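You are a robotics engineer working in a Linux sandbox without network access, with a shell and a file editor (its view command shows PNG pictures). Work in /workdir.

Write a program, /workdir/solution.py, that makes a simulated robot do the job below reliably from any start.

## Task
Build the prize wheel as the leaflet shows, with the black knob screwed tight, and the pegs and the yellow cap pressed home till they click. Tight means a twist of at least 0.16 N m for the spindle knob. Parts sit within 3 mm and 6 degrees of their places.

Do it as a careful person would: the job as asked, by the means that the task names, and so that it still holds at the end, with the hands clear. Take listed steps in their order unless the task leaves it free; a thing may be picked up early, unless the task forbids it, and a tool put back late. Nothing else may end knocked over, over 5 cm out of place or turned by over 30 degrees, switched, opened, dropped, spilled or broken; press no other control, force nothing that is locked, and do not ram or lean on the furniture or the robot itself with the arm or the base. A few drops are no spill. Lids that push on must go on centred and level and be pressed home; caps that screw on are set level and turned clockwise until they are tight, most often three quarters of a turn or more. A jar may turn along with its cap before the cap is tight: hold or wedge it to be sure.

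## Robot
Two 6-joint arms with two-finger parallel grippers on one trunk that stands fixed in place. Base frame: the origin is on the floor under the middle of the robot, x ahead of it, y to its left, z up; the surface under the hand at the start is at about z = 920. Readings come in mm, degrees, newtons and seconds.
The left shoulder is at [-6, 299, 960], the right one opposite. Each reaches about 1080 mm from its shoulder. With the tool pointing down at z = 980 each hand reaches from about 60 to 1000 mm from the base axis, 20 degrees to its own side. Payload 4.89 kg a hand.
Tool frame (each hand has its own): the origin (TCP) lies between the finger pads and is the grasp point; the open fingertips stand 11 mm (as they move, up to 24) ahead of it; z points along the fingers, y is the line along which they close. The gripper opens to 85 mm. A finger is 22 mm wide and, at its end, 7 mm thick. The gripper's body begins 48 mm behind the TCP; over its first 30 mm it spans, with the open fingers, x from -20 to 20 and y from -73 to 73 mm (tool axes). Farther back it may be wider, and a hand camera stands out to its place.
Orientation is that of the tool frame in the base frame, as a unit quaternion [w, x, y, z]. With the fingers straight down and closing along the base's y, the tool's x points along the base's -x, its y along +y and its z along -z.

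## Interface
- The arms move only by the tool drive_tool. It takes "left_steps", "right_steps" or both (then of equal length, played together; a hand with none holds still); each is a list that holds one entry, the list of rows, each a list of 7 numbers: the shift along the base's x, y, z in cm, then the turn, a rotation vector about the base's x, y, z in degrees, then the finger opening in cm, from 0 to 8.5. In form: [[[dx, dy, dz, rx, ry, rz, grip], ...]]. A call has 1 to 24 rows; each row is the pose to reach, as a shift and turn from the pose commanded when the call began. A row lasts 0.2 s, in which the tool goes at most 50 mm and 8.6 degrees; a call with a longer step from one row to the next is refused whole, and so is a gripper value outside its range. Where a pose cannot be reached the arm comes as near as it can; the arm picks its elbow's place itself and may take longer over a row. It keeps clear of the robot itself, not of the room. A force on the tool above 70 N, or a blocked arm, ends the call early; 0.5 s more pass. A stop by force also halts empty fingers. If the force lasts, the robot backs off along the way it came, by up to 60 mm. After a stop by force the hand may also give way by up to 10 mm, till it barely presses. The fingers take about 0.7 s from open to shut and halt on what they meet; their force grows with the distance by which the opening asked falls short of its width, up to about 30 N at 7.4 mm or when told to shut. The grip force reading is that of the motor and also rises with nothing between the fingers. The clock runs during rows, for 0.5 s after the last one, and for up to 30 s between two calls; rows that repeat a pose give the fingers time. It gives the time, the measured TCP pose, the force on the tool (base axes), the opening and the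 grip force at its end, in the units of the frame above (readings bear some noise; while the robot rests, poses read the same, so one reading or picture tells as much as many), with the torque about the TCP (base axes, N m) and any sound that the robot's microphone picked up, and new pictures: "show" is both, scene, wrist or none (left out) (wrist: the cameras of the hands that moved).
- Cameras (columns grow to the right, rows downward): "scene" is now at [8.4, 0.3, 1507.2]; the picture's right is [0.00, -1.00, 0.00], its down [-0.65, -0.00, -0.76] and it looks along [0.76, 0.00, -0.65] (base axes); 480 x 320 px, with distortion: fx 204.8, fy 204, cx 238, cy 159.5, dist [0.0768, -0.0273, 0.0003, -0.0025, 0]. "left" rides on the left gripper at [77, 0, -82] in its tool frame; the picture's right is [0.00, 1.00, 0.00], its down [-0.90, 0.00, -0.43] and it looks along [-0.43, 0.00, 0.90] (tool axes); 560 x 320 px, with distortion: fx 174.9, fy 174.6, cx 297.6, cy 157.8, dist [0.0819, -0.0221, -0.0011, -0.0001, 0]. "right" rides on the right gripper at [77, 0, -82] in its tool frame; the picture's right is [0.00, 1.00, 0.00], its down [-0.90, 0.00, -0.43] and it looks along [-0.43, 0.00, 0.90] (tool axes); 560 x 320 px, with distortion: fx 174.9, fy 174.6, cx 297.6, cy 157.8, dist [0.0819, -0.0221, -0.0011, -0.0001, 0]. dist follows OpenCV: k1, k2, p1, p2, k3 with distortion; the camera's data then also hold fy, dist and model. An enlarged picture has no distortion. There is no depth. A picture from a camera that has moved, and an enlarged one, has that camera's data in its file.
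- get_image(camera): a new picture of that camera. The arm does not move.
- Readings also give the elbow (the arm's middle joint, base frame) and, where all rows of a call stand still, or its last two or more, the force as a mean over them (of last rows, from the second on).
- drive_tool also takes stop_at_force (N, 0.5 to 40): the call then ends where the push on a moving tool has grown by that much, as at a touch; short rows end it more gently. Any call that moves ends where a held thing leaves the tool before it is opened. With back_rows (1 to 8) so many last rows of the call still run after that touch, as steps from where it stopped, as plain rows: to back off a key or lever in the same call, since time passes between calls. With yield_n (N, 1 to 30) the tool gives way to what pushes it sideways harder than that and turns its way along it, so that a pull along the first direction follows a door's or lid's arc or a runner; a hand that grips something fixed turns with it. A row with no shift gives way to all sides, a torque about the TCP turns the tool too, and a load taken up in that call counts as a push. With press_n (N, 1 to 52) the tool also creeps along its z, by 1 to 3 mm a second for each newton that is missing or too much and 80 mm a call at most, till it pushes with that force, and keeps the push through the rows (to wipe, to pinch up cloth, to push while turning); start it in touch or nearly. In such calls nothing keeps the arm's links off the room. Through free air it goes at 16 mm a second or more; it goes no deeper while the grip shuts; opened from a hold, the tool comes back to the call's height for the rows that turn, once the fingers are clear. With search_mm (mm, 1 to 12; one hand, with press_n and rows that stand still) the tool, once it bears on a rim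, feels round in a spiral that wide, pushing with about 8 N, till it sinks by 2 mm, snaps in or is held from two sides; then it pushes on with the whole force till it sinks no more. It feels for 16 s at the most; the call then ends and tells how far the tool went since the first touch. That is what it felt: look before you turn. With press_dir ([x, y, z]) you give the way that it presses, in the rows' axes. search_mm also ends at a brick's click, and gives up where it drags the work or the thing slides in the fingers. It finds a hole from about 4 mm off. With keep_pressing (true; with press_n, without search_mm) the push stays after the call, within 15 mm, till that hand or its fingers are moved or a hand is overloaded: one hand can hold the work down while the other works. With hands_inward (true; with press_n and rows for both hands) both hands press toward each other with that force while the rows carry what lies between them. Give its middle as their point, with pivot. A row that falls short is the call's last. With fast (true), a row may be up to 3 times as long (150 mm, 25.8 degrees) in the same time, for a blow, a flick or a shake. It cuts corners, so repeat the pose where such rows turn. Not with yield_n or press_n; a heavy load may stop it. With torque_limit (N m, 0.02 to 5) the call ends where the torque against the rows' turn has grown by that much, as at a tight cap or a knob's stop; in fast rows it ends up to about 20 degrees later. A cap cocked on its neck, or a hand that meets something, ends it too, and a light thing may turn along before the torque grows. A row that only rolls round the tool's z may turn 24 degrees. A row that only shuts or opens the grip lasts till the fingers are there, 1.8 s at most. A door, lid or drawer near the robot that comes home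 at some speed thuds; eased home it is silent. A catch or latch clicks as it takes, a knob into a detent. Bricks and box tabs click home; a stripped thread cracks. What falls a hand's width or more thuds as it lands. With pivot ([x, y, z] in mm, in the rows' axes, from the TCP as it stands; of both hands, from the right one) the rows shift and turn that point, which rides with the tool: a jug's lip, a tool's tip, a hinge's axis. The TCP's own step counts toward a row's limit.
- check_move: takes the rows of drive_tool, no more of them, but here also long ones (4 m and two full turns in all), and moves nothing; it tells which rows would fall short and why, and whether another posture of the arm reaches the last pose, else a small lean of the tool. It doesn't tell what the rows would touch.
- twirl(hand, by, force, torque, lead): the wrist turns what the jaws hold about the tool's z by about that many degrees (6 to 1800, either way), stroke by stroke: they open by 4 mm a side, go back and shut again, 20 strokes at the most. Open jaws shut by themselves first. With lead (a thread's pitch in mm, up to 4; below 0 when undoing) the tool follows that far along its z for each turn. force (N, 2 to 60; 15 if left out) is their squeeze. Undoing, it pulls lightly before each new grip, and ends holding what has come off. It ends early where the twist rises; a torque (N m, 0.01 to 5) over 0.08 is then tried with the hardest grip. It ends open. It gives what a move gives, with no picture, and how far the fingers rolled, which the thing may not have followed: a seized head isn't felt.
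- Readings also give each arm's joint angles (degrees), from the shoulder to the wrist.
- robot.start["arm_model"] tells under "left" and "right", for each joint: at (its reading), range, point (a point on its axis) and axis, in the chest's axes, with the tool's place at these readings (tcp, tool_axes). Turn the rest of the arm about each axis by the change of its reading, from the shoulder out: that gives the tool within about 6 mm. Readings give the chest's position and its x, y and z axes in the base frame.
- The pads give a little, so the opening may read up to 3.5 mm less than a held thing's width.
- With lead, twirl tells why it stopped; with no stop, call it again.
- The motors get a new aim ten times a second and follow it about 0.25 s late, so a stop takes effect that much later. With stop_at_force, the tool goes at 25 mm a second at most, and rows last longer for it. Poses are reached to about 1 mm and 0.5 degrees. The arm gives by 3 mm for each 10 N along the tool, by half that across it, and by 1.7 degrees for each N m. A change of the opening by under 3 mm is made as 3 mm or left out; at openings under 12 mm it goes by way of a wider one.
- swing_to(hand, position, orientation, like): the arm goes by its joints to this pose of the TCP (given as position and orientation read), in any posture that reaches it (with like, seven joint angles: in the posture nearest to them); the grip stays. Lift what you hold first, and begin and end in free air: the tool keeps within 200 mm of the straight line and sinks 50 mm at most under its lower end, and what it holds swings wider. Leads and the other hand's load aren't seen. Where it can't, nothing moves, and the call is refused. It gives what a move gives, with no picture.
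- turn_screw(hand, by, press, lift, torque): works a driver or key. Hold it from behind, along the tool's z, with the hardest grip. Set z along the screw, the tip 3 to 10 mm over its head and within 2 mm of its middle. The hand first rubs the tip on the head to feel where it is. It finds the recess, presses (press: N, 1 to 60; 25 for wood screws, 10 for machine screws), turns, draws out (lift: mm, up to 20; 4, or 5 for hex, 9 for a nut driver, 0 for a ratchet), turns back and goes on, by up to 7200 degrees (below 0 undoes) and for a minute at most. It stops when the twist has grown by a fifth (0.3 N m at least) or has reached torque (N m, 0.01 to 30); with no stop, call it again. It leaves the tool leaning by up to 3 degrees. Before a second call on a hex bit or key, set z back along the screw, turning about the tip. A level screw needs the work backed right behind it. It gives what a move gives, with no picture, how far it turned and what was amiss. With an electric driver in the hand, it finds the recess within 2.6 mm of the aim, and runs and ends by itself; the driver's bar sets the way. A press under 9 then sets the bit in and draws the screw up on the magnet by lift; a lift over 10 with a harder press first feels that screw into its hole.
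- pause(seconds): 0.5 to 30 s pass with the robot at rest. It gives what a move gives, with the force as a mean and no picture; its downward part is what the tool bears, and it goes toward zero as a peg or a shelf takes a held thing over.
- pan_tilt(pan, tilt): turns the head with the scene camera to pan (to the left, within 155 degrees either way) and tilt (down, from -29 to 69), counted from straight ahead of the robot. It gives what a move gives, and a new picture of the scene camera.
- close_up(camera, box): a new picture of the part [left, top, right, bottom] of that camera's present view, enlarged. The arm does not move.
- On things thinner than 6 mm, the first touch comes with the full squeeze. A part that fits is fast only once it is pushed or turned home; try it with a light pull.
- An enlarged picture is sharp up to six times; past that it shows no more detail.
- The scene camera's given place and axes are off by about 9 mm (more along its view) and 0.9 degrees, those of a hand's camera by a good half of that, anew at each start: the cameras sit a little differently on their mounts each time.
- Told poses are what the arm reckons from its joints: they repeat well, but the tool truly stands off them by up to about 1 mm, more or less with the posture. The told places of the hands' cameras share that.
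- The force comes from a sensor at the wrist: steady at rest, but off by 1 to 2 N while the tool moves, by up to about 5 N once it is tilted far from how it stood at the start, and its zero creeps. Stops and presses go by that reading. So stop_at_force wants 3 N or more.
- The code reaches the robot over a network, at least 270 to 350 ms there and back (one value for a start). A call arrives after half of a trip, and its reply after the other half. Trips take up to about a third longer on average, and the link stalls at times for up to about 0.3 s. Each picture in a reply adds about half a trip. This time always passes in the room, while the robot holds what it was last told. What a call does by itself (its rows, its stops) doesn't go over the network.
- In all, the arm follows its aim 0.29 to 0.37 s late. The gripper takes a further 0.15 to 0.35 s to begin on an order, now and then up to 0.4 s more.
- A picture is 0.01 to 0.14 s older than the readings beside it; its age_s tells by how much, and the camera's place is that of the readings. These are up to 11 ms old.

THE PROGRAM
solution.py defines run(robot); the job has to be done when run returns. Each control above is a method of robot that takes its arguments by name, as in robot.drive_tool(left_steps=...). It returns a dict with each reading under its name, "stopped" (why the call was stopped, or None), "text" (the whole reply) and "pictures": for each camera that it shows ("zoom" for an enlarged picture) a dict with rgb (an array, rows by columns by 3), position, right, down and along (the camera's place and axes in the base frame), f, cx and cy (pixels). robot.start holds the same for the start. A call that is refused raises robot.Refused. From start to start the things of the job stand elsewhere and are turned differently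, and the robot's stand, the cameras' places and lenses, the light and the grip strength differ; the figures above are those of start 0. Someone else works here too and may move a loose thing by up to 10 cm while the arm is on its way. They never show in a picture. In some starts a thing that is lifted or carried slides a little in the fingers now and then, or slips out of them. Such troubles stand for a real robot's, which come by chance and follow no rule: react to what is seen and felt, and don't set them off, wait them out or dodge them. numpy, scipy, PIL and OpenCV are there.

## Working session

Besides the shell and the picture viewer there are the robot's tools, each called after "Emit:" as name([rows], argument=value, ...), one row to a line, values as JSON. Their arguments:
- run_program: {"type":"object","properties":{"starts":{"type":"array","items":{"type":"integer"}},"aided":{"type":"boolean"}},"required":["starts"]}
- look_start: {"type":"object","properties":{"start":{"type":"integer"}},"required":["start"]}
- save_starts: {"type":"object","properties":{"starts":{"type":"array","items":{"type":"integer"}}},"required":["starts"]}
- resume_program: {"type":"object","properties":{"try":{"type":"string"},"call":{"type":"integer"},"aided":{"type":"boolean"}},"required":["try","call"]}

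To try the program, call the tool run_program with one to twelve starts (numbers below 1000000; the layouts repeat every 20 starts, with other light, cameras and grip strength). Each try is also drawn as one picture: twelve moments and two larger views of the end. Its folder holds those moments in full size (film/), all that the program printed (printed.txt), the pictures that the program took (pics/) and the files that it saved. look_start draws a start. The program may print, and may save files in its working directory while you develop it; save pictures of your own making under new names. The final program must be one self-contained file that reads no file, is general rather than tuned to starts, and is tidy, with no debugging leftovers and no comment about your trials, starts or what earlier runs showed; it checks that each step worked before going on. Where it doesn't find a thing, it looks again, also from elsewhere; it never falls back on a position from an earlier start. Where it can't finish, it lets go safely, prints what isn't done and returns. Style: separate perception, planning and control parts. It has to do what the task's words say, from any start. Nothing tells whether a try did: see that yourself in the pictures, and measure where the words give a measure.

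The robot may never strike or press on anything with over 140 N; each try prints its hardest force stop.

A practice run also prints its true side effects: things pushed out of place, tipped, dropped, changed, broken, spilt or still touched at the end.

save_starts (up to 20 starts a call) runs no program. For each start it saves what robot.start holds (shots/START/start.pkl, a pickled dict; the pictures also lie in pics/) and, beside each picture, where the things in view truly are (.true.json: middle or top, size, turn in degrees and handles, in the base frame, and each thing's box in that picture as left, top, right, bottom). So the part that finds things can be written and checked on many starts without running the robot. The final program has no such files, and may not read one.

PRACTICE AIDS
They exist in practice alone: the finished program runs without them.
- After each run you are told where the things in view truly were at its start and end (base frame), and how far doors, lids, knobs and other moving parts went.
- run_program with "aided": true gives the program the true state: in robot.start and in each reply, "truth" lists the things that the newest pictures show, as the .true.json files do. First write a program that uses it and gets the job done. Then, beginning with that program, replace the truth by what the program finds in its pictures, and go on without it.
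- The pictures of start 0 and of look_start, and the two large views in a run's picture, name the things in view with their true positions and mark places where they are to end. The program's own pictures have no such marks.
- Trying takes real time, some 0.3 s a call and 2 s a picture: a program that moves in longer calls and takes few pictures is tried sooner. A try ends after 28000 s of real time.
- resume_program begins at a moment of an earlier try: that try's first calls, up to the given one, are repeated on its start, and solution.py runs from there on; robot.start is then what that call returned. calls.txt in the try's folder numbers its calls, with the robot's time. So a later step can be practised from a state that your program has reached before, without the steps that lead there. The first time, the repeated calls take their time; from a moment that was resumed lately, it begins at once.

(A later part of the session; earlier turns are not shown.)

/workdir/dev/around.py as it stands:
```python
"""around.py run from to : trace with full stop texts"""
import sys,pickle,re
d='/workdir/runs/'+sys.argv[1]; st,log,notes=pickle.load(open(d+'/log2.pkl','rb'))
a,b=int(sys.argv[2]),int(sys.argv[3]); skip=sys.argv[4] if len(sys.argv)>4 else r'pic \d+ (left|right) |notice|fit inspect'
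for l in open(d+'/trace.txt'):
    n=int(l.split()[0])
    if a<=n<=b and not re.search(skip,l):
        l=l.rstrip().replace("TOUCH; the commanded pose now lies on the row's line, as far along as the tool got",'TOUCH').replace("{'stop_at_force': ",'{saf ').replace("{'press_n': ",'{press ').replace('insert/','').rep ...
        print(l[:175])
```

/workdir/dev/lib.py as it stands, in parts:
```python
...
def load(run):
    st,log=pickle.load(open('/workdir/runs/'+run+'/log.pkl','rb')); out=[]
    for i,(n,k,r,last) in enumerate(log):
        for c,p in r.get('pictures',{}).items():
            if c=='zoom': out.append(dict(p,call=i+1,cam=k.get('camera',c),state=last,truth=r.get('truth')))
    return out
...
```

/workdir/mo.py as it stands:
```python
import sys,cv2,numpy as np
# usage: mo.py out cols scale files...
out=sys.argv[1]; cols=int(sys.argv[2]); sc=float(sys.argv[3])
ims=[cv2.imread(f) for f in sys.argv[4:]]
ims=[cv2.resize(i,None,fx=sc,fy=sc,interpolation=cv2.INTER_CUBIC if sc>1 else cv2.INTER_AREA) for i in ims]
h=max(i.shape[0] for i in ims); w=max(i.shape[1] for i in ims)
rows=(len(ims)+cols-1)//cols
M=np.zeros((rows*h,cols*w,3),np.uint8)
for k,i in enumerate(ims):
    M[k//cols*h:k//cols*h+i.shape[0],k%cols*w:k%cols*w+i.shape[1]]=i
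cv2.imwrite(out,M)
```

View /workdir/runs/018_start31/film.png

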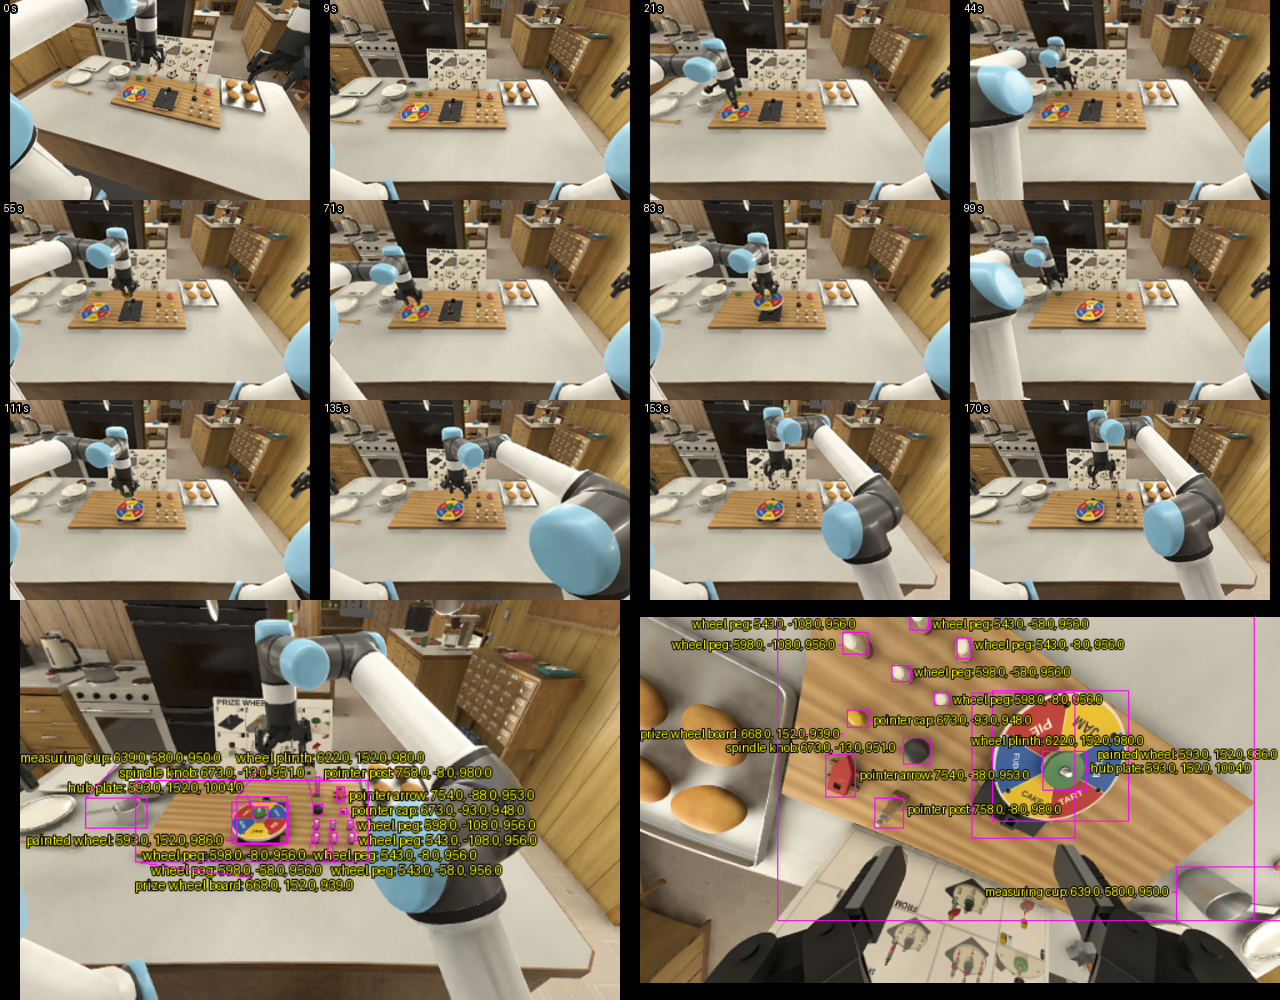

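```bash
cd /workdir; cat > solution.py <<'E'
def run(robot):
    for pan,tilt in ((0,5),(-35,5),(0,-25),(-60,30)):
        r=robot.pan_tilt(pan=pan,tilt=tilt)
        print(pan,tilt,sorted({t['name'] for t in r['truth']}))
        for t in r['truth']:
            if t['centre'][2]>1200: print(t)
E
```

```text
(no output)
```

Emit:
resume_program(try="018_start28", call=41, aided=true)

```text
start 28: the program ran to its end; ended at 96 s after 4 calls; force stops 0; side effects: none; picture: runs/019_start28/film.png
truly, at the start (base frame, mm): brass bearing middle [778.0, 222.0, 950.0], turned -90.0 degrees; painted wheel middle [608.0, 257.0, 954.0], turned -90.0 degrees; hub plate middle [778.0, 302.0, 952.0], turned -90.0 degrees; pointer post middle [758.0, -108.0, 980.0], turned -90.0 degrees; pointer arrow middle [754.0, -188.0, 953.0], turned -90.0 degrees; wheel peg middle [543.0, -108.0, 956.0], turned -90.0 degrees; wheel peg middle [543.0, -158.0, 956.0], turned -90.0 degrees; wheel peg middle [543.0, -208.0, 956.0], turned -90.0 degrees; wheel peg middle [598.0, -108.0, 956.0], turned -90.0 degrees; wheel peg middle [598.0, -158.0, 956.0], turned -90.0 degrees; wheel peg middle [598.0, -208.0, 956.0], turned -90.0 degrees; spindle knob middle [673.0, -113.0, 951.0], turned -90.0 degrees; pointer cap middle [673.0, -193.0, 948.0], turned -90.0 degrees; wheel plinth middle [622.0, 52.0, 980.0], turned -90.0 degrees; prize wheel board middle [668.0, 52.0, 939.0], turned -90.0 degrees; dinner bun middle [790.0, -345.0, 942.0]
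truly, at the end (base frame, mm): brass bearing middle [778.0, 221.0, 950.0], turned -90.0 degrees; painted wheel middle [608.0, 257.0, 954.0], turned -90.0 degrees; hub plate middle [778.0, 302.0, 952.0], turned -90.0 degrees; pointer post middle [758.0, -108.0, 980.0], turned -90.0 degrees; pointer arrow middle [754.0, -188.0, 953.0], turned -90.0 degrees; wheel peg middle [543.0, -108.0, 956.0], turned -90.0 degrees; wheel peg middle [543.0, -158.0, 956.0], turned -90.0 degrees; wheel peg middle [543.0, -208.0, 956.0], turned -90.0 degrees; wheel peg middle [598.0, -108.0, 956.0], turned -90.0 degrees; wheel peg middle [598.0, -158.0, 956.0], turned -90.0 degrees; wheel peg middle [598.0, -208.0, 956.0], turned -90.0 degrees; spindle knob middle [673.0, -113.0, 951.0], turned -90.0 degrees; pointer cap middle [673.0, -193.0, 948.0], turned -90.0 degrees; wheel plinth middle [622.0, 52.0, 980.0], turned -90.0 degrees; prize wheel board middle [668.0, 52.0, 939.0], turned -90.0 degrees; prize wheel leaflet middle [946.0, 50.0, 1053.0], turned -90.0 degrees
0 5 ['brass bearing', 'hub plate', 'painted wheel', 'pointer arrow', 'pointer cap', 'pointer post', 'prize wheel board', 'prize wheel leaflet', 'spindle knob', 'wheel peg', 'wheel plinth']
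-35 5 ['brass bearing', 'hub plate', 'painted wheel', 'pointer arrow', 'pointer cap', 'pointer post', 'prize wheel board', 'prize wheel leaflet', 'spindle knob', 'wheel peg', 'wheel plinth']
0 -25 ['brass bearing', 'hub plate', 'painted wheel', 'pointer arrow', 'pointer cap', 'pointer post', 'prize wheel board', 'prize wheel leaflet', 'spindle knob', 'wheel peg', 'wheel plinth']
-60 30 ['brass bearing', 'hub plate', 'painted wheel', 'pointer arrow', 'pointer cap', 'pointer post', 'prize wheel board', 'prize wheel leaflet', 'spindle knob', 'wheel peg', 'wheel plinth']
```

```bash
cd /workdir; ls runs/019_start28/pics; python mo.py a.png 2 1.25 runs/019_start28/pics/*scene.png 2>&1 | tail -1
```

```text
055_scene.json
055_scene.png
056_scene.json
056_scene.png
057_scene.json
057_scene.png
058_scene.json
058_scene.png
```

View /workdir/a.png

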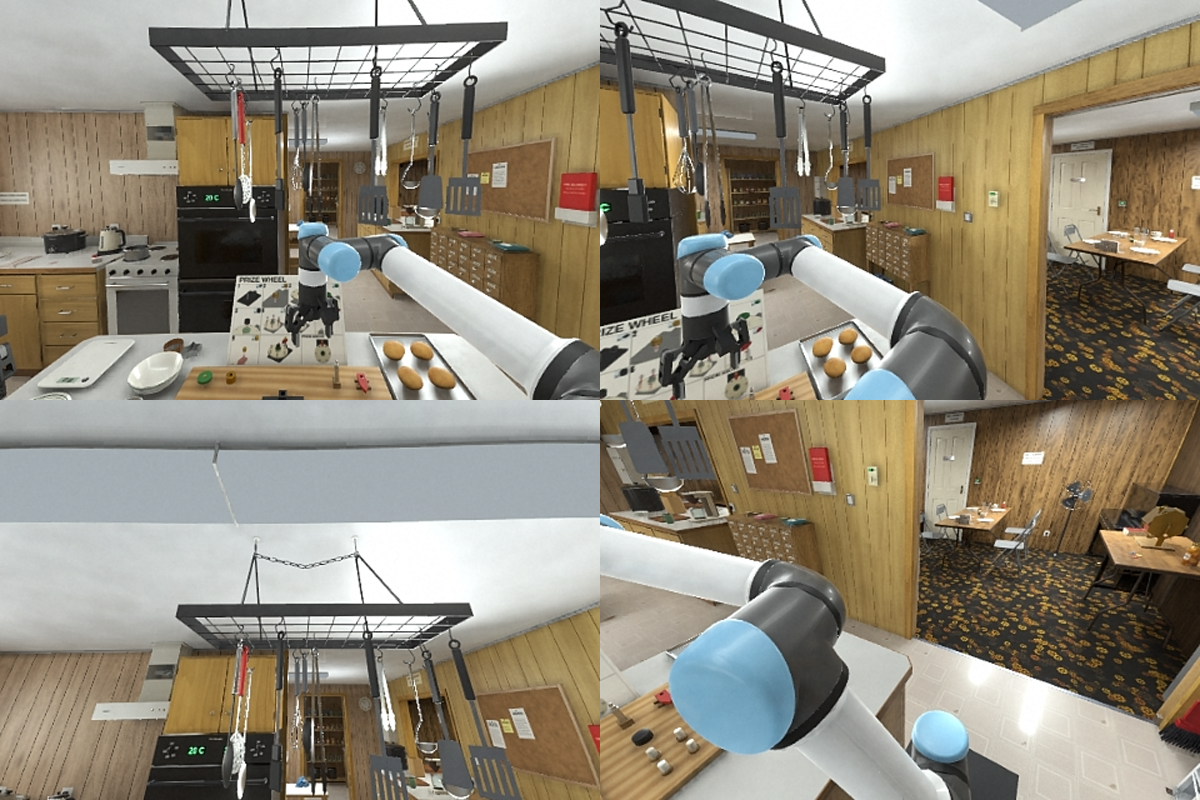

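```bash
cd /workdir; cat > solution.py <<'E'
import numpy as np
def run(robot):
    st=robot.start
    goal={'left':np.array([400,620,1080.]),'right':np.array([400,-620,1080.])}
    rows={h:[[[*map(float,(goal[h]-np.array(st[h+'_position']))*(i+1)/200),0,0,0,8.5] for i in range(20)]] for h in goal}
    robot.drive_tool(left_steps=rows['left'],right_steps=rows['right'])
    robot.pan_tilt(pan=-12,tilt=0)
    robot.close_up(camera='scene',box=[90,40,390,240])
E
```

```text
(no output)
```

Emit:
run_program(starts=[20,31], aided=true)

```text
start 20: the program ran to its end; ended at 7 s after 3 calls; force stops 0; side effects: none; picture: runs/020_start20/film.png
truly, at the start (base frame, mm): brass bearing middle [828.0, 122.0, 950.0], turned -90.0 degrees; painted wheel middle [658.0, 157.0, 954.0], turned -90.0 degrees; hub plate middle [828.0, 202.0, 952.0], turned -90.0 degrees; pointer post middle [808.0, -208.0, 980.0], turned -90.0 degrees; pointer arrow middle [804.0, -288.0, 953.0], turned -90.0 degrees; wheel peg middle [593.0, -208.0, 956.0], turned -90.0 degrees; wheel peg middle [593.0, -258.0, 956.0], turned -90.0 degrees; wheel peg middle [593.0, -308.0, 956.0], turned -90.0 degrees; wheel peg middle [648.0, -208.0, 956.0], turned -90.0 degrees; wheel peg middle [648.0, -258.0, 956.0], turned -90.0 degrees; wheel peg middle [648.0, -308.0, 956.0], turned -90.0 degrees; spindle knob middle [723.0, -213.0, 951.0], turned -90.0 degrees; pointer cap middle [723.0, -293.0, 948.0], turned -90.0 degrees; wheel plinth middle [672.0, -48.0, 980.0], turned -90.0 degrees
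truly, at the end (base frame, mm): brass bearing middle [828.0, 122.0, 950.0], turned -90.0 degrees; painted wheel middle [658.0, 157.0, 954.0], turned -90.0 degrees; hub plate middle [828.0, 202.0, 952.0], turned -90.0 degrees; pointer post middle [808.0, -208.0, 980.0], turned -90.0 degrees; pointer arrow middle [804.0, -288.0, 953.0], turned -90.0 degrees; wheel peg middle [593.0, -208.0, 956.0], turned -90.0 degrees; wheel peg middle [593.0, -258.0, 956.0], turned -90.0 degrees; wheel peg middle [593.0, -308.0, 956.0], turned -90.0 degrees; wheel peg middle [648.0, -208.0, 956.0], turned -90.0 degrees; wheel peg middle [648.0, -258.0, 956.0], turned -90.0 degrees; wheel peg middle [648.0, -308.0, 956.0], turned -90.0 degrees; spindle knob middle [723.0, -213.0, 951.0], turned -90.0 degrees; pointer cap middle [723.0, -293.0, 948.0], turned -90.0 degrees; wooden spoon middle [605.0, 593.0, 926.0], turned 86.0 degrees; pie plate middle [710.0, 620.0, 932.0], turned 90.0 degrees; measuring cup middle [689.0, 380.0, 950.0], turned 110.0 degrees

start 31: the program ran to its end; ended at 7 s after 3 calls; force stops 0; side effects: none; picture: runs/020_start31/film.png
truly, at the start (base frame, mm): brass bearing middle [778.0, 322.0, 950.0], turned -90.0 degrees; painted wheel middle [608.0, 357.0, 954.0], turned -90.0 degrees; hub plate middle [778.0, 402.0, 952.0], turned -90.0 degrees; pointer post middle [758.0, -8.0, 980.0], turned -90.0 degrees; pointer arrow middle [754.0, -88.0, 953.0], turned -90.0 degrees; wheel peg middle [543.0, -8.0, 956.0], turned -90.0 degrees; wheel peg middle [543.0, -58.0, 956.0], turned -90.0 degrees; wheel peg middle [543.0, -108.0, 956.0], turned -90.0 degrees; wheel peg middle [598.0, -8.0, 956.0], turned -90.0 degrees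; wheel peg middle [598.0, -58.0, 956.0], turned -90.0 degrees; wheel peg middle [598.0, -108.0, 956.0], turned -90.0 degrees; spindle knob middle [673.0, -13.0, 951.0], turned -90.0 degrees; pointer cap middle [673.0, -93.0, 948.0], turned -90.0 degrees; wheel plinth middle [622.0, 152.0, 980.0], turned -90.0 degrees; prize wheel board middle [668.0, 152.0, 939.0], turned -90.0 degrees; measuring cup middle [639.0, 580.0, 950.0], turned 110.0 degrees
truly, at the end (base frame, mm): brass bearing middle [778.0, 322.0, 950.0], turned -90.0 degrees; painted wheel middle [608.0, 357.0, 954.0], turned -90.0 degrees; hub plate middle [778.0, 402.0, 952.0], turned -90.0 degrees; pointer post middle [758.0, -8.0, 980.0], turned -90.0 degrees; pointer arrow middle [754.0, -88.0, 953.0], turned -90.0 degrees; wheel peg middle [543.0, -8.0, 956.0], turned -90.0 degrees; wheel peg middle [543.0, -58.0, 956.0], turned -90.0 degrees; wheel peg middle [543.0, -108.0, 956.0], turned -90.0 degrees; wheel peg middle [598.0, -8.0, 956.0], turned -90.0 degrees; wheel peg middle [598.0, -58.0, 956.0], turned -90.0 degrees; wheel peg middle [598.0, -108.0, 956.0], turned -90.0 degrees; spindle knob middle [673.0, -13.0, 951.0], turned -90.0 degrees; pointer cap middle [673.0, -93.0, 948.0], turned -90.0 degrees; measuring cup middle [639.0, 580.0, 950.0], turned 110.0 degrees; wooden spoon middle [555.0, 793.0, 926.0], turned 86.0 degrees; pie plate middle [660.0, 820.0, 932.0], turned 90.0 degrees
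```

```bash
cd /workdir; ls runs/020_start20/pics; cat runs/020_start*/pics/*zoom.json; python mo.py a.png 1 2 runs/020_start*/pics/*zoom.png
```

```text
000_left.json
000_left.png
000_right.json
000_right.png
000_scene.json
000_scene.png
002_scene.json
002_scene.png
003_zoom.json
003_zoom.png
{"position": [14.5, -21.2, 1580.0], "right": [-0.2066, -0.9784, 0.0], "down": [0.0, 0.0, -1.0], "along": [0.9784, -0.2066, 0.0001], "f": 304.2, "cx": 235.7, "cy": 190.2, "age_s": 0.043}{"position": [14.6, -21.3, 1579.8], "right": [-0.2075, -0.9782, 0.0], "down": [-0.0017, 0.0004, -1.0], "along": [0.9782, -0.2075, -0.0017], "f": 355.1, "cx": 235.7, "cy": 190.5, "age_s": 0.112}
```

View /workdir/a.png

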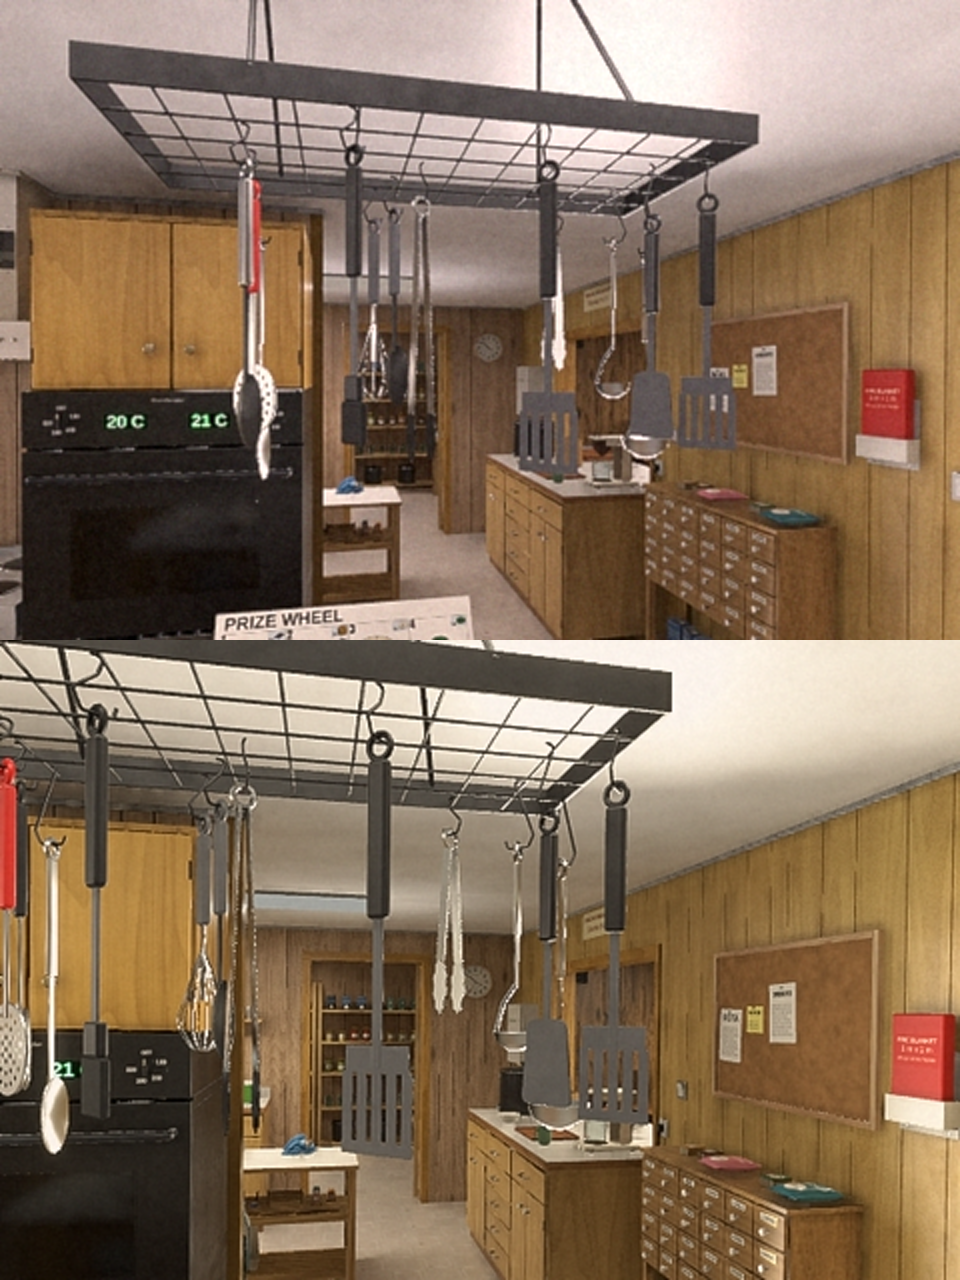

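```bash
cd /workdir; python - <<'E'
import json,numpy as np,pickle,glob
np.set_printoptions(suppress=True,precision=0)
C=[json.load(open('runs/020_start%d/pics/003_zoom.json'%s)) for s in (20,31)]; W=[np.array([658,157,0]),np.array([608,357,0])]
pts={'lifterA':((274,236),(188.5,258.5)),'lifterB':((353.5,224.5),(306.5,241.5)),'spoon':((131.5,240),(27.5,256.5)),'spatula':((176.5,222),(48,239)),'ladle':((324,230),(276.5,247.5)),'tongs':((210.5,229),(128.5,246.5))}
for n,px in pts.items():
    A=np.zeros((3,3)); b=np.zeros(3)
    for c,w,p in zip(C,W,px):
        d=np.array(c['along'])+np.array(c['right'])*(p[0]-c['cx'])/c['f']+np.array(c['down'])*(p[1]-c['cy'])/c['f']; d/=np.linalg.norm(d)
        M=np.eye(3)-np.outer(d,d); A+=M; b+=M@(np.array(c['position'])-w)
    print(n,'from W',np.linalg.solve(A,b))
E
cat >> dev/arm_geo.py <<'E'
E
python - <<'E'
import pickle,numpy as np,glob
# highest TCPs and elbows in the finished runs, by caller
import re,collections
H=collections.defaultdict(list)
for f in glob.glob('/workdir/runs/01[78]*/trace.txt'):
    for l in open(f):
        m=re.match(r'\d+ (\S+) ([lr]) t \S+ p \[(.*?)\]',l)
        if m: p=[float(x) for x in m[3].split(',')]; H[m[1]].append(p[2])
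for k,v in H.items():
    if max(v)>1085: print(k,len(v),round(np.median(v)),round(max(v)))
E
```

```text
lifterA from W [  76. -429. 1459.]
lifterB from W [ 144. -693. 1473.]
spoon from W [ 385.  -52. 1416.]
spatula from W [  67. -190. 1501.]
ladle from W [ 259. -662. 1443.]
tongs from W [ 317. -301. 1449.]
find_kit/park/travel 32 1200 1200
calibrate/look_from/travel 142 1107 1180
find_kit/look_from/travel 16 1114 1125
search/look_from/travel 38 1168 1201
insert/aim/travel 155 1080 1129
insert/let_go/lift_clear 143 1082 1091
use/park/travel 24 1200 1201
use/look_from/travel 21 1137 1141
let_go/set_opening 22 1152 1192
let_go/lift_clear 22 1152 1192
park/travel 10 1200 1201
```

```bash
cd /workdir/dev; python - <<'E'
import pickle,glob,numpy as np,re
for d in sorted(glob.glob('/workdir/runs/01[78]*')):
    st,log,notes=pickle.load(open(d+'/log2.pkl','rb'))
    L=open(d+'/trace.txt').read().split('\n'); out=[]
    for j,l in enumerate(L):
        if 'pick/set_opening' in l:
            n=int(l.split()[0]); h='left' if l.split()[2]=='l' else 'right'
            out.append('/'.join('%.1f'%log[m][2][h+'_grip_width'] for m in (n-1,n,n+1) if m<len(log) and h+'_grip_width' in log[m][2])+'(%d)'%log[n-1][2][h+'_grip_force'])
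    print(d[-11:],*out[:5])
E
grep -n "tighten" ../runs/018_start25/trace.txt | head -1; python around.py 018_start25 112 127; python around.py 018_start20 51 58;  python around.py 018_start35 53 56
```

```text
/017_start3 30.0/30.0/30.0(30) 38.0/38.0/38.0(28) 44.0/44.0/44.0(29) 30.8/30.8/30.8(30) 12.8/12.8/12.8(29)
/017_start6 29.9/29.9/29.9(33) 38.1/38.1/38.1(34) 44.0/44.0/44.0(33) 31.3/31.3/31.3(33) 12.8/12.8/12.8(33)
/017_start7 30.0/30.0/30.0(37) 36.8/36.4/36.4(37) 44.0/44.0/44.0(36) 31.2/31.2/31.2(36) 12.8/12.8/12.8(36)
/017_start9 28.8/28.2/28.2(31) 36.5/36.5/35.2(31) 44.2/44.2/44.2(31) 31.4/31.4/31.4(31) 12.8/12.8/12.8(31)
018_start20 27.5/27.5/27.5(37) 35.2/35.2/35.2(37) 44.0/44.0/18.4(37)
018_start21 28.7/28.7/28.7(32) 36.4/35.2/35.2(32) 44.0/44.0/44.0(32) 31.3/31.3/31.3(32) 12.8/12.8/12.8(33)
018_start22 30.0/30.0/30.0(38) 38.1/38.1/38.1(38) 44.0/44.0/44.0(39) 30.7/30.7/30.7(37) 12.9/12.9/12.9(38)
018_start24 28.7/28.7/28.7(32) 36.7/36.7/36.7(33) 44.0/44.0/44.0(32) 32.0/32.0/32.0(32) 12.8/12.8/12.8(32)
018_start25 30.0/30.0/30.0(32) 36.5/35.2/35.2(33) 44.0/44.0/43.2(32) 30.8/30.8/30.8(32)
018_start28 29.9/25.2/36.0(38)
018_start30 28.7/28.7/28.7(41) 36.4/36.4/36.4(42) 44.1/44.1/0.0(41)
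018_start31 30.1/30.1/30.1(38) 38.1/38.1/38.1(38) 42.5/42.5/42.5(38)
018_start32 29.9/29.9/29.9(38) 36.8/36.8/36.8(39) 44.1/44.1/44.1(38) 31.3/31.3/31.3(39) 12.8/12.8/12.8(38)
018_start33 30.0/30.0/30.0(36) 35.3/35.3/35.3(36) 44.1/44.1/44.1(37) 31.3/31.3/31.3(36) 12.8/12.8/12.8(36)
018_start34 30.0/30.0/30.0(35) 37.8/37.8/37.8(35) 42.5/42.5/42.5(35)
018_start35 29.9/29.9/29.9(35) 38.1/38.1/38.1(35) 43.9/43.9/0.0(34) 42.5/42.5/42.5(34) 31.3/31.3/31.3(34)
168:105 screw_on/tighten/set_opening l t 234.8 p [592.9, 51.4, 1035.7] F [0.0, -0.6, 0.2] Mz -0.03 w 41.5   
112 screw_on/tighten/roll l t 244.8 p [592.9 52.5 1036.0] F [0.3 -0.4 -0.1] Mz -0.21 w 31.2 {'torque_limit': 0.11000000000000001} the torque grew by the amount asked; the comm
113 screw_on/tighten/roll l t 246.2 p [593.0 52.5 1036.0] F [0.7 -0.7 0.4] Mz -0.2 w 31.2 {'torque_limit': 0.07000000000000003} the torque grew by the amount asked; the comman
114 insert l t 248.4 p [592.2 53.4 1060.7] F [0.5 1.1 -16.7] Mz 0.11 w 31.2
115 aim/travel l t 249.7 p [591.5 52.6 1092.8] F [0.4 -0.2 -19.0] Mz -0.01 w 31.2
116    fit fit_held knob pic 23 [ 591.65   54.19 1063.65] [0.6 1.3 0.4] d [-1.25  1.45 -0.01] 0.46
116    fit fit_held knob pic 23 [ 586.42   55.   1063.36] [0.4 1.1 0.4] d [-0.22 -1.3  -0.3 ] 0.38
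116    fit fit_entry plinth pic 23 [591.57  50.76 939.74] [ 0.   0.  -0.1] d [-0.07 -0.09  0.  ] 0.21
116   > aim (array([ 592.84   52.85 1009.04]) -0.1 'held' array([ 1.28  1.53 29.12]))
117 insert l t 252.0 p [588.4 54.1 1061.1] F [-14.1 9.5 0.3] Mz 0.17 w 30.8
117   > gap 22.92
118 screw_on/lower l t 253.6 p [588.2 54.3 1060.1] F [-2.7 1.1 -14.4] Mz -0.05 w 30.8 {saf 6.0} TOUCH
119 screw_on/push/press l t 255.4 p [587.8 53.9 1059.9] F [-2.6 0.8 -13.5] Mz -0.06 w 30.8 {press 6.0}
119   > gap 21.72
120 screw_on/push/press l t 261.7 p [582.3 53.7 1053.3] F [0.9 -0.9 -16.5] Mz -0.04 w 30.8 {press 8.0 'search_mm': 2.5} it sank and bears again or is held from two sides; the 
120   > gap 15.11
121 insert l t 263.2 p [591.1 52.2 1063.6] F [-1.8 1.8 -14.8] Mz 0.09 w 30.8
122 aim/travel l t 264.4 p [591.5 51.3 1089.5] F [0.2 -0.8 -18.9] Mz -0.03 w 30.5
123    fit fit_held knob pic 24 [ 592.57   53.48 1060.46] [ 2.6  4.  -0.2] d [0.17 0.79 0.11] 0.34
123    fit fit_held knob pic 24 [ 587.77   53.78 1060.41] [ 2.2  3.2 -0.2] d [-0.14 -1.52 -0.01] 0.4
123    fit fit_entry plinth pic 24 [591.97  55.78 939.74] [ 0.   0.  -0.1] d [0.33 0.93 0.  ] 0.34
123   > aim (array([ 592.84   52.85 1009.04]) -0.1 'held' array([ 1.28  1.53 29.12]))
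124 insert l t 266.7 p [589.7 54.3 1057.8] F [-9.6 9.0 -4.7] Mz 0.25 w 30.0
124   > gap 19.63
125 screw_on/lower l t 268.3 p [589.5 53.8 1057.5] F [-0.9 -0.2 -15.4] Mz -0.04 w 30.0 {saf 6.0} TOUCH
126 screw_on/push/press l t 270.1 p [589.2 53.8 1057.3] F [-1.9 -0.1 -12.7] Mz -0.01 w 30.0 {press 6.0}
126   > gap 19.14
127 screw_on/push/press l t 281.9 p [584.4 49.4 1055.1] F [-1.4 -0.1 -14.9] Mz -0.03 w 30.0 {press 8.0 'search_mm': 2.5} it sank and bears again or is held from two sides; the
127   > gap 16.96
51    fit fit_resting hub plate pic 17 [831.04 203.45 939.18] [0. 0. 0.] d [0.19 0.27 0.  ] 0.47
51    fit fit_resting hub plate pic 17 [828.12 203.25 947.18] [0. 0. 0.] d [0.25 0.15 0.  ] 0.99
52 pick l t 102.7 p [827.5 202.6 982.3] F [-0.7 0.1 0.8] Mz 0.0 w 58.9
53 pick l t 104.3 p [828.2 203.8 969.5] F [0.3 0.5 0.0] Mz 0.01 w 58.9 {saf 5.0}
54 pick/set_opening l t 106.4 p [828.2 203.7 969.7] F [0.2 0.5 -0.1] Mz 0.01 w 44.0
55 pick l t 108.0 p [827.9 203.7 993.2] F [0.0 -0.2 -0.4] Mz 0.01 w 44.0
56 aim/travel l t 110.3 p [734.6 77.2 1078.9] F [0.1 -0.2 0.0] Mz 0.0 w 18.4  the held thing left the tool; the commanded pose is now the measured one thud
56 !!! SETBACK the hand was stopped on its way
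57 aim/travel l t 113.0 p [642.8 -46.8 1098.4] F [-0.7 1.0 0.1] Mz 0.01 w 0.0
57 !!! SETBACK the hub plate is not in the fingers
58 let_go/set_opening l t 114.5 p [643.0 -46.7 1098.5] F [-0.7 1.3 0.5] Mz 0.01 w 10.9
53 pick l t 103.2 p [877.2 351.8 969.8] F [-0.3 -0.8 -0.1] Mz 0.0 w 58.5 {saf 5.0}
54 pick/set_opening l t 105.5 p [877.1 351.8 970.0] F [0.1 -0.4 2.6] Mz 0.01 w 43.9
55 pick l t 107.0 p [877.2 352.0 993.5] F [-0.1 -0.6 -0.9] Mz -0.01 w 43.9
56 aim/travel l t 110.0 p [752.4 184.7 1087.9] F [-0.4 -0.4 -0.5] Mz 0.01 w 0.0  the held thing left the tool; the commanded pose is now the measured one thud
56 !!! SETBACK the hand was stopped on its way
```

```bash
cd /workdir && cat mk.sh && wc -l src/*.py && cat src/00_head.py src/10_shapes.py src/15_kit.py
```

```text
#!/bin/bash
cd /workdir; if [ "$1" = final ]; then cat src/*.py > solution.py; else cat src/*.py dev/logger.py > solution.py; fi; python -m py_compile solution.py && wc -l solution.py
   84 src/00_head.py
  114 src/10_shapes.py
  107 src/15_kit.py
  200 src/20_fit.py
  221 src/30_find.py
  103 src/40_world.py
   75 src/50_reach.py
  143 src/55_plan.py
  142 src/60_arm.py
  424 src/70_job.py
 1613 total
"""Builds the prize wheel in the leaflet's order.

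Parts of this file: geometry, the kit's shapes, perception, planning, control, the job.
Lengths are in mm and angles in degrees, in the robot's base frame unless said otherwise.
"""
from dataclasses import dataclass, field
from functools import cached_property, lru_cache
from itertools import product

import cv2
import numpy as np
from scipy.optimize import least_squares
from scipy.spatial.transform import Rotation


# ======================================================================================
# Geometry
# ======================================================================================

X, Y, Z = np.eye(3)


def turn(vector):
    """Rotation matrix of a rotation vector in degrees."""
    return Rotation.from_rotvec(np.array(vector, float), degrees=True).as_matrix()


def turn_vector(matrix):
    return Rotation.from_matrix(matrix).as_rotvec(degrees=True)


def unit(vector):
    return vector / np.linalg.norm(vector, axis=-1, keepdims=True)


def wrap(angle, period=360.0):
    return (angle + period / 2) % period - period / 2


def heading(vector):
    return np.degrees(np.arctan2(vector[1], vector[0]))


def level_distance(a, b):
    return float(np.hypot(a[0] - b[0], a[1] - b[1]))


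class Pose:
    """A rigid placement: position p and rotation matrix R."""

    def __init__(self, p=(0, 0, 0), R=None):
        self.p = np.array(p, float)
        self.R = np.eye(3) if R is None else R

    @classmethod
    def upright(cls, p, yaw=0.0):
        return cls(p, turn(yaw * Z))

    def __matmul__(self, other):
        return Pose(self.place(other.p), self.R @ other.R)

    def inverse(self):
        return Pose(-self.R.T @ self.p, self.R.T)

    def place(self, points):
        return np.asarray(points, float) @ self.R.T + self.p

    def local(self, points):
        return (np.asarray(points, float) - self.p) @ self.R

    def shifted(self, by):
        return Pose(self.p + by, self.R)

    def turned(self, vector, about):
        R = turn(vector)
        return Pose(about + R @ (self.p - about), R @ self.R)

    @property
    def yaw(self):
        return heading(self.R[:, 0])

    @property
    def lean(self):
        return float(np.degrees(np.arccos(np.clip(self.R[2, 2], -1, 1))))


# ======================================================================================
# Shapes
# ======================================================================================

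def circle(centre, radius, spacing):
    """Points and tangents of a level circle."""
    angles = np.linspace(0, 2 * np.pi, int(np.clip(2 * np.pi * radius / spacing, 16, 90)),
                         endpoint=False)
    radial = np.stack([np.cos(angles), np.sin(angles), 0 * angles], 1)
    return centre + radius * radial, np.cross(Z, radial)


def segment(a, b, spacing):
    """Points and tangents of a straight edge, short of its ends."""
    count = int(np.clip(np.linalg.norm(b - a) / spacing, 2, 30))
    steps = (np.arange(count)[:, None] + 1) / (count + 1)
    return a + steps * (b - a), np.tile(unit(b - a), (count, 1))


def rectangle(half_x, half_y, x=0.0, y=0.0):
    return [(x - half_x, y - half_y), (x + half_x, y - half_y),
            (x + half_x, y + half_y), (x - half_x, y + half_y)]


class Round:
    """A solid of revolution about z. Profile: (radius, height, shows as an edge)."""

    def __init__(self, profile):
        self.radii, self.heights, self.sharp = np.array(profile, float).T
        self.hull = np.vstack([circle(height * Z, radius, 5)[0]
                               for radius, height in zip(self.radii, self.heights)])

    def distance(self, points):
        height = points[..., 2]
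        radial = np.hypot(points[..., 0], points[..., 1])
        radial = radial - np.interp(height, self.heights, self.radii)
        return combine(radial, np.maximum(self.heights[0] - height, height - self.heights[-1]))

    def edges(self, eye, spacing):
        rings = zip(self.radii, self.heights, self.sharp)
        found = [circle(height * Z, radius, spacing) for radius, height, sharp in rings if sharp]
        away, bearing = np.hypot(eye[0], eye[1]), np.arctan2(eye[1], eye[0])
        for r0, r1, z0, z1 in zip(self.radii, self.radii[1:], self.heights, self.heights[1:]):
            cosine = (r0 + (r1 - r0) / (z1 - z0) * (eye[2] - z0)) / max(away, 1e-6)
            if abs(cosine) < 0.95 and z1 - z0 > 2.5:
                for angle in bearing + np.arccos(cosine) * np.array([1, -1]):
                    out = np.array([np.cos(angle), np.sin(angle), 0])
                    found.append(segment(r0 * out + z0 * Z, r1 * out + z1 * Z, spacing))
        return found


class Block:
    """A prism along z over a convex, anticlockwise outline."""

    def __init__(self, outline, low, high, foot=True):
        self.corners = np.array([(x, y, 0) for x, y in outline], float)
        self.low, self.high, self.foot = low, high, foot
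        self.normals = np.cross(unit(np.roll(self.corners, -1, 0) - self.corners), Z)
        self.offsets = (self.normals * self.corners).sum(1)
        self.hull = np.vstack([self.corners + low * Z, self.corners + high * Z])

    def distance(self, points):
        height = points[..., 2]
        return combine((points @ self.normals.T - self.offsets).max(-1),
                       np.maximum(self.low - height, height - self.high))

    def edges(self, eye, spacing):
        found = []
        for a, b in zip(self.corners, np.roll(self.corners, -1, 0)):
            found.append(segment(a + self.high * Z, b + self.high * Z, spacing))
            found.append(segment(a + self.low * Z, a + self.high * Z, spacing))
            if self.foot:
                found.append(segment(a + self.low * Z, b + self.low * Z, spacing))
        return found


def combine(sideways, upward):
    """Signed distance of a prism from those of its wall and of its faces."""
    outside = np.hypot(np.maximum(sideways, 0), np.maximum(upward, 0))
    return outside + np.minimum(np.maximum(sideways, upward), 0)


@dataclass
class Shape:
    """Solids, with rings (centre, radius) and lines (from, to) that show on their faces."""
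    solids: list
    rings: list = field(default_factory=list)
    lines: list = field(default_factory=list)
    spacing: float = 1.5

    def __add__(self, other):
        return Shape(self.solids + other.solids, self.rings + other.rings,
                     self.lines + other.lines, self.spacing)

    @cached_property
    def hull(self):
        return np.vstack([solid.hull for solid in self.solids])

    def distance(self, points):
        return np.min([solid.distance(points) for solid in self.solids], 0)

    def edges(self, eye):
        found = [edge for solid in self.solids for edge in solid.edges(eye, self.spacing)]
        found += [circle(np.array(c, float), r, self.spacing) for c, r in self.rings]
        found += [segment(np.array(a, float), np.array(b, float), self.spacing)
                  for a, b in self.lines]
        return np.vstack([p for p, _ in found]), np.vstack([t for _, t in found])


def square_mouth(half, height, x=0.0):
    corners = [(*corner, height) for corner in rectangle(half, half, x)]
    return list(zip(corners, corners[1:] + corners[:1]))


# ======================================================================================
# The kit and the leaflet's steps
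# ======================================================================================

@dataclass(eq=False)
class Kind:
    """A kind of part. Its frame has the origin in the middle of its foot and z up, as built."""
    name: str
    shape: Shape
    colour: str
    width: float = 0.0          # between the fingers
    tip: float = 0.0            # how far above its foot the fingers end
    grip_x: float = 0.0         # where along its x they hold it
    flats: float = 0.0          # turn from one pair of flats to the next (0: round)
    period: float = 0.0         # turn after which it fits its seat again (0: any)
    holder: Shape = None        # what it is laid out in
    raised: float = 0.0         # how far that holder lifts it off the board

    @property
    def height(self):
        return self.shape.hull[:, 2].max()


SOCKET_X = 102.0
PEG_HOLES = [turn((30 + 60 * k) * Z) @ (68 * X) + 10 * Z for k in range(6)]

PLINTH = Kind("plinth", Shape(
    [Block(rectangle(88.8, 59.8, 29), 0, 11.8, foot=False), Round([(5, 12, 1), (5, 69, 1)]),
     Round([(4, 69, 0), (4, 80, 0), (3, 81, 1)]), Block(rectangle(11.2, 11.2, SOCKET_X), 12, 34)],
    lines=square_mouth(6.3, 34, SOCKET_X), spacing=2), "black", period=360,
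    holder=Shape([Block(rectangle(100, 71, 29), 0, 9)]))
BEARING = Kind("bearing", Shape([Round([(15, 0.4, 1), (15, 19.6, 1)])], rings=[(20 * Z, 5.6)]),
               "yellow", width=30, tip=7)
WHEEL = Kind("wheel", Shape(
    [Round([(80, 0, 0), (80, 9.7, 1)]), Round([(19, 10, 1), (19, 27.5, 1)])],
    rings=[(27.6 * Z, 5.25), (10 * Z, 76.8)] + [(hole, 3.6) for hole in PEG_HOLES],
    lines=[Pose.upright(10 * Z, heading(hole)).place([(22, side, 0), (64, side, 0)])
           for hole in PEG_HOLES for side in (-0.45, 0.45)], spacing=4),
    "blue", width=38, tip=13, period=360)
PLATE = Kind("hub plate", Shape([Round([(22, 0.4, 1), (22, 7.6, 1)])], rings=[(8 * Z, 5.6)]),
             "green", width=44, tip=1, holder=Shape([Round([(10, 0, 0), (10, 8, 0)])]), raised=8)
KNOB = Kind("knob", Shape([Round([(16, 0, 1), (16, 18, 1), (13, 21, 0), (5, 23, 0)])]),
            "black", width=32, tip=6)
PEG = Kind("peg", Shape([Round([(3.5, 0, 1), (3.5, 9, 0)]),
                         Round([(6.5, 9, 1), (6.5, 30, 1), (4.5, 32, 1)])], spacing=1),
           "grey", width=13, tip=14, holder=Shape([Round([(10, 0, 1), (10, 9, 1)])]))
POST = Kind("post", Shape([Block(rectangle(6, 6), 0, 59), Block(rectangle(4, 4), 59, 69.5),
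                           Round([(3.3, 69.5, 0), (3.3, 78.5, 1), (2.2, 80, 1)])], spacing=1),
            "grey", width=12, tip=36, flats=90, period=90,
            holder=Shape([Block(rectangle(11, 11), 0, 18)]))
ARROW = Kind("arrow", Shape([Block([(-50, 0), (-28, -12), (12, -12), (12, 12), (-28, 12)], 0, 10)],
                            lines=square_mouth(4.5, 10)),
             "red", width=24, tip=1.5, grip_x=-8, flats=180, period=360, raised=8,
             holder=Shape([Block(rectangle(3, 20, x), 0, 8) for x in (-28, -8)]))
CAP = Kind("cap", Shape([Round([(9, 0, 1), (9, 10.5, 1), (9, 14, 1), (5, 17, 0)])], spacing=1),
           "yellow", width=18, tip=3.5)
SMALL_PARTS = (BEARING, PLATE, KNOB, PEG, POST, ARROW, CAP)


@dataclass(eq=False)
class Step:
    kind: Kind
    carrier: Kind               # the part it goes on or into
    seat: np.ndarray            # its place in the carrier's frame
    depth: float                # how far above that place it first meets the carrier
    clicks: bool = False


STEPS = [Step(BEARING, PLINTH, 12 * Z, 69),
         Step(WHEEL, PLINTH, 32 * Z, 49),
         Step(PLATE, PLINTH, 60 * Z, 21),
         Step(KNOB, PLINTH, 69.3 * Z, 11.7),
         *[Step(PEG, WHEEL, hole - 9 * Z, 9, clicks=True) for hole in PEG_HOLES],
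         Step(POST, PLINTH, SOCKET_X * X + 12 * Z, 22),
         Step(ARROW, POST, 59 * Z, 21),
         Step(CAP, POST, 70 * Z, 10, clicks=True)]


def fingertip(opening):
    """How far the fingertips stand ahead of the TCP."""
    return 24.0 - 0.93 * (57.15 - np.sqrt(57.15 ** 2 - (opening / 2 - 5) ** 2))


def pad_middle(opening):
    """The middle of the square at the pads' end, in the tool frame."""
    return (fingertip(opening) - 11) * Z


def gripper_boxes(opening):
    """The gripper as boxes (x range, y range, z range) in the tool frame."""
    tip, gap = fingertip(opening), opening / 2
    finger = [((-11, 11), (gap, gap + 7), (tip - 38, tip)),
              ((-8, 8), (gap + 7, gap + 14), (tip - 38, tip - 7)),
              ((-19, 19), (gap, gap + 34), (tip - 62, tip - 39)),
              ((-19, 19), (gap, 73), (-95, tip - 62))]
    mirrored = [(x, (-y[1], -y[0]), z) for x, y, z in finger]
    body = [((-20, 20), (-30, 30), (-95, -48)), ((-54, -30), (-20, 20), (-120, -76)),
            ((62, 100), (-22, 22), (-112, -76))]
    return finger + mirrored + body


def gripper_shape(opening):
    """The gripper, as it hides things from its own camera."""
    return Shape([Block([(x[0], y[0]), (x[1], y[0]), (x[1], y[1]), (x[0], y[1])], *z)
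                  for x, y, z in gripper_boxes(opening)[:9]])
```

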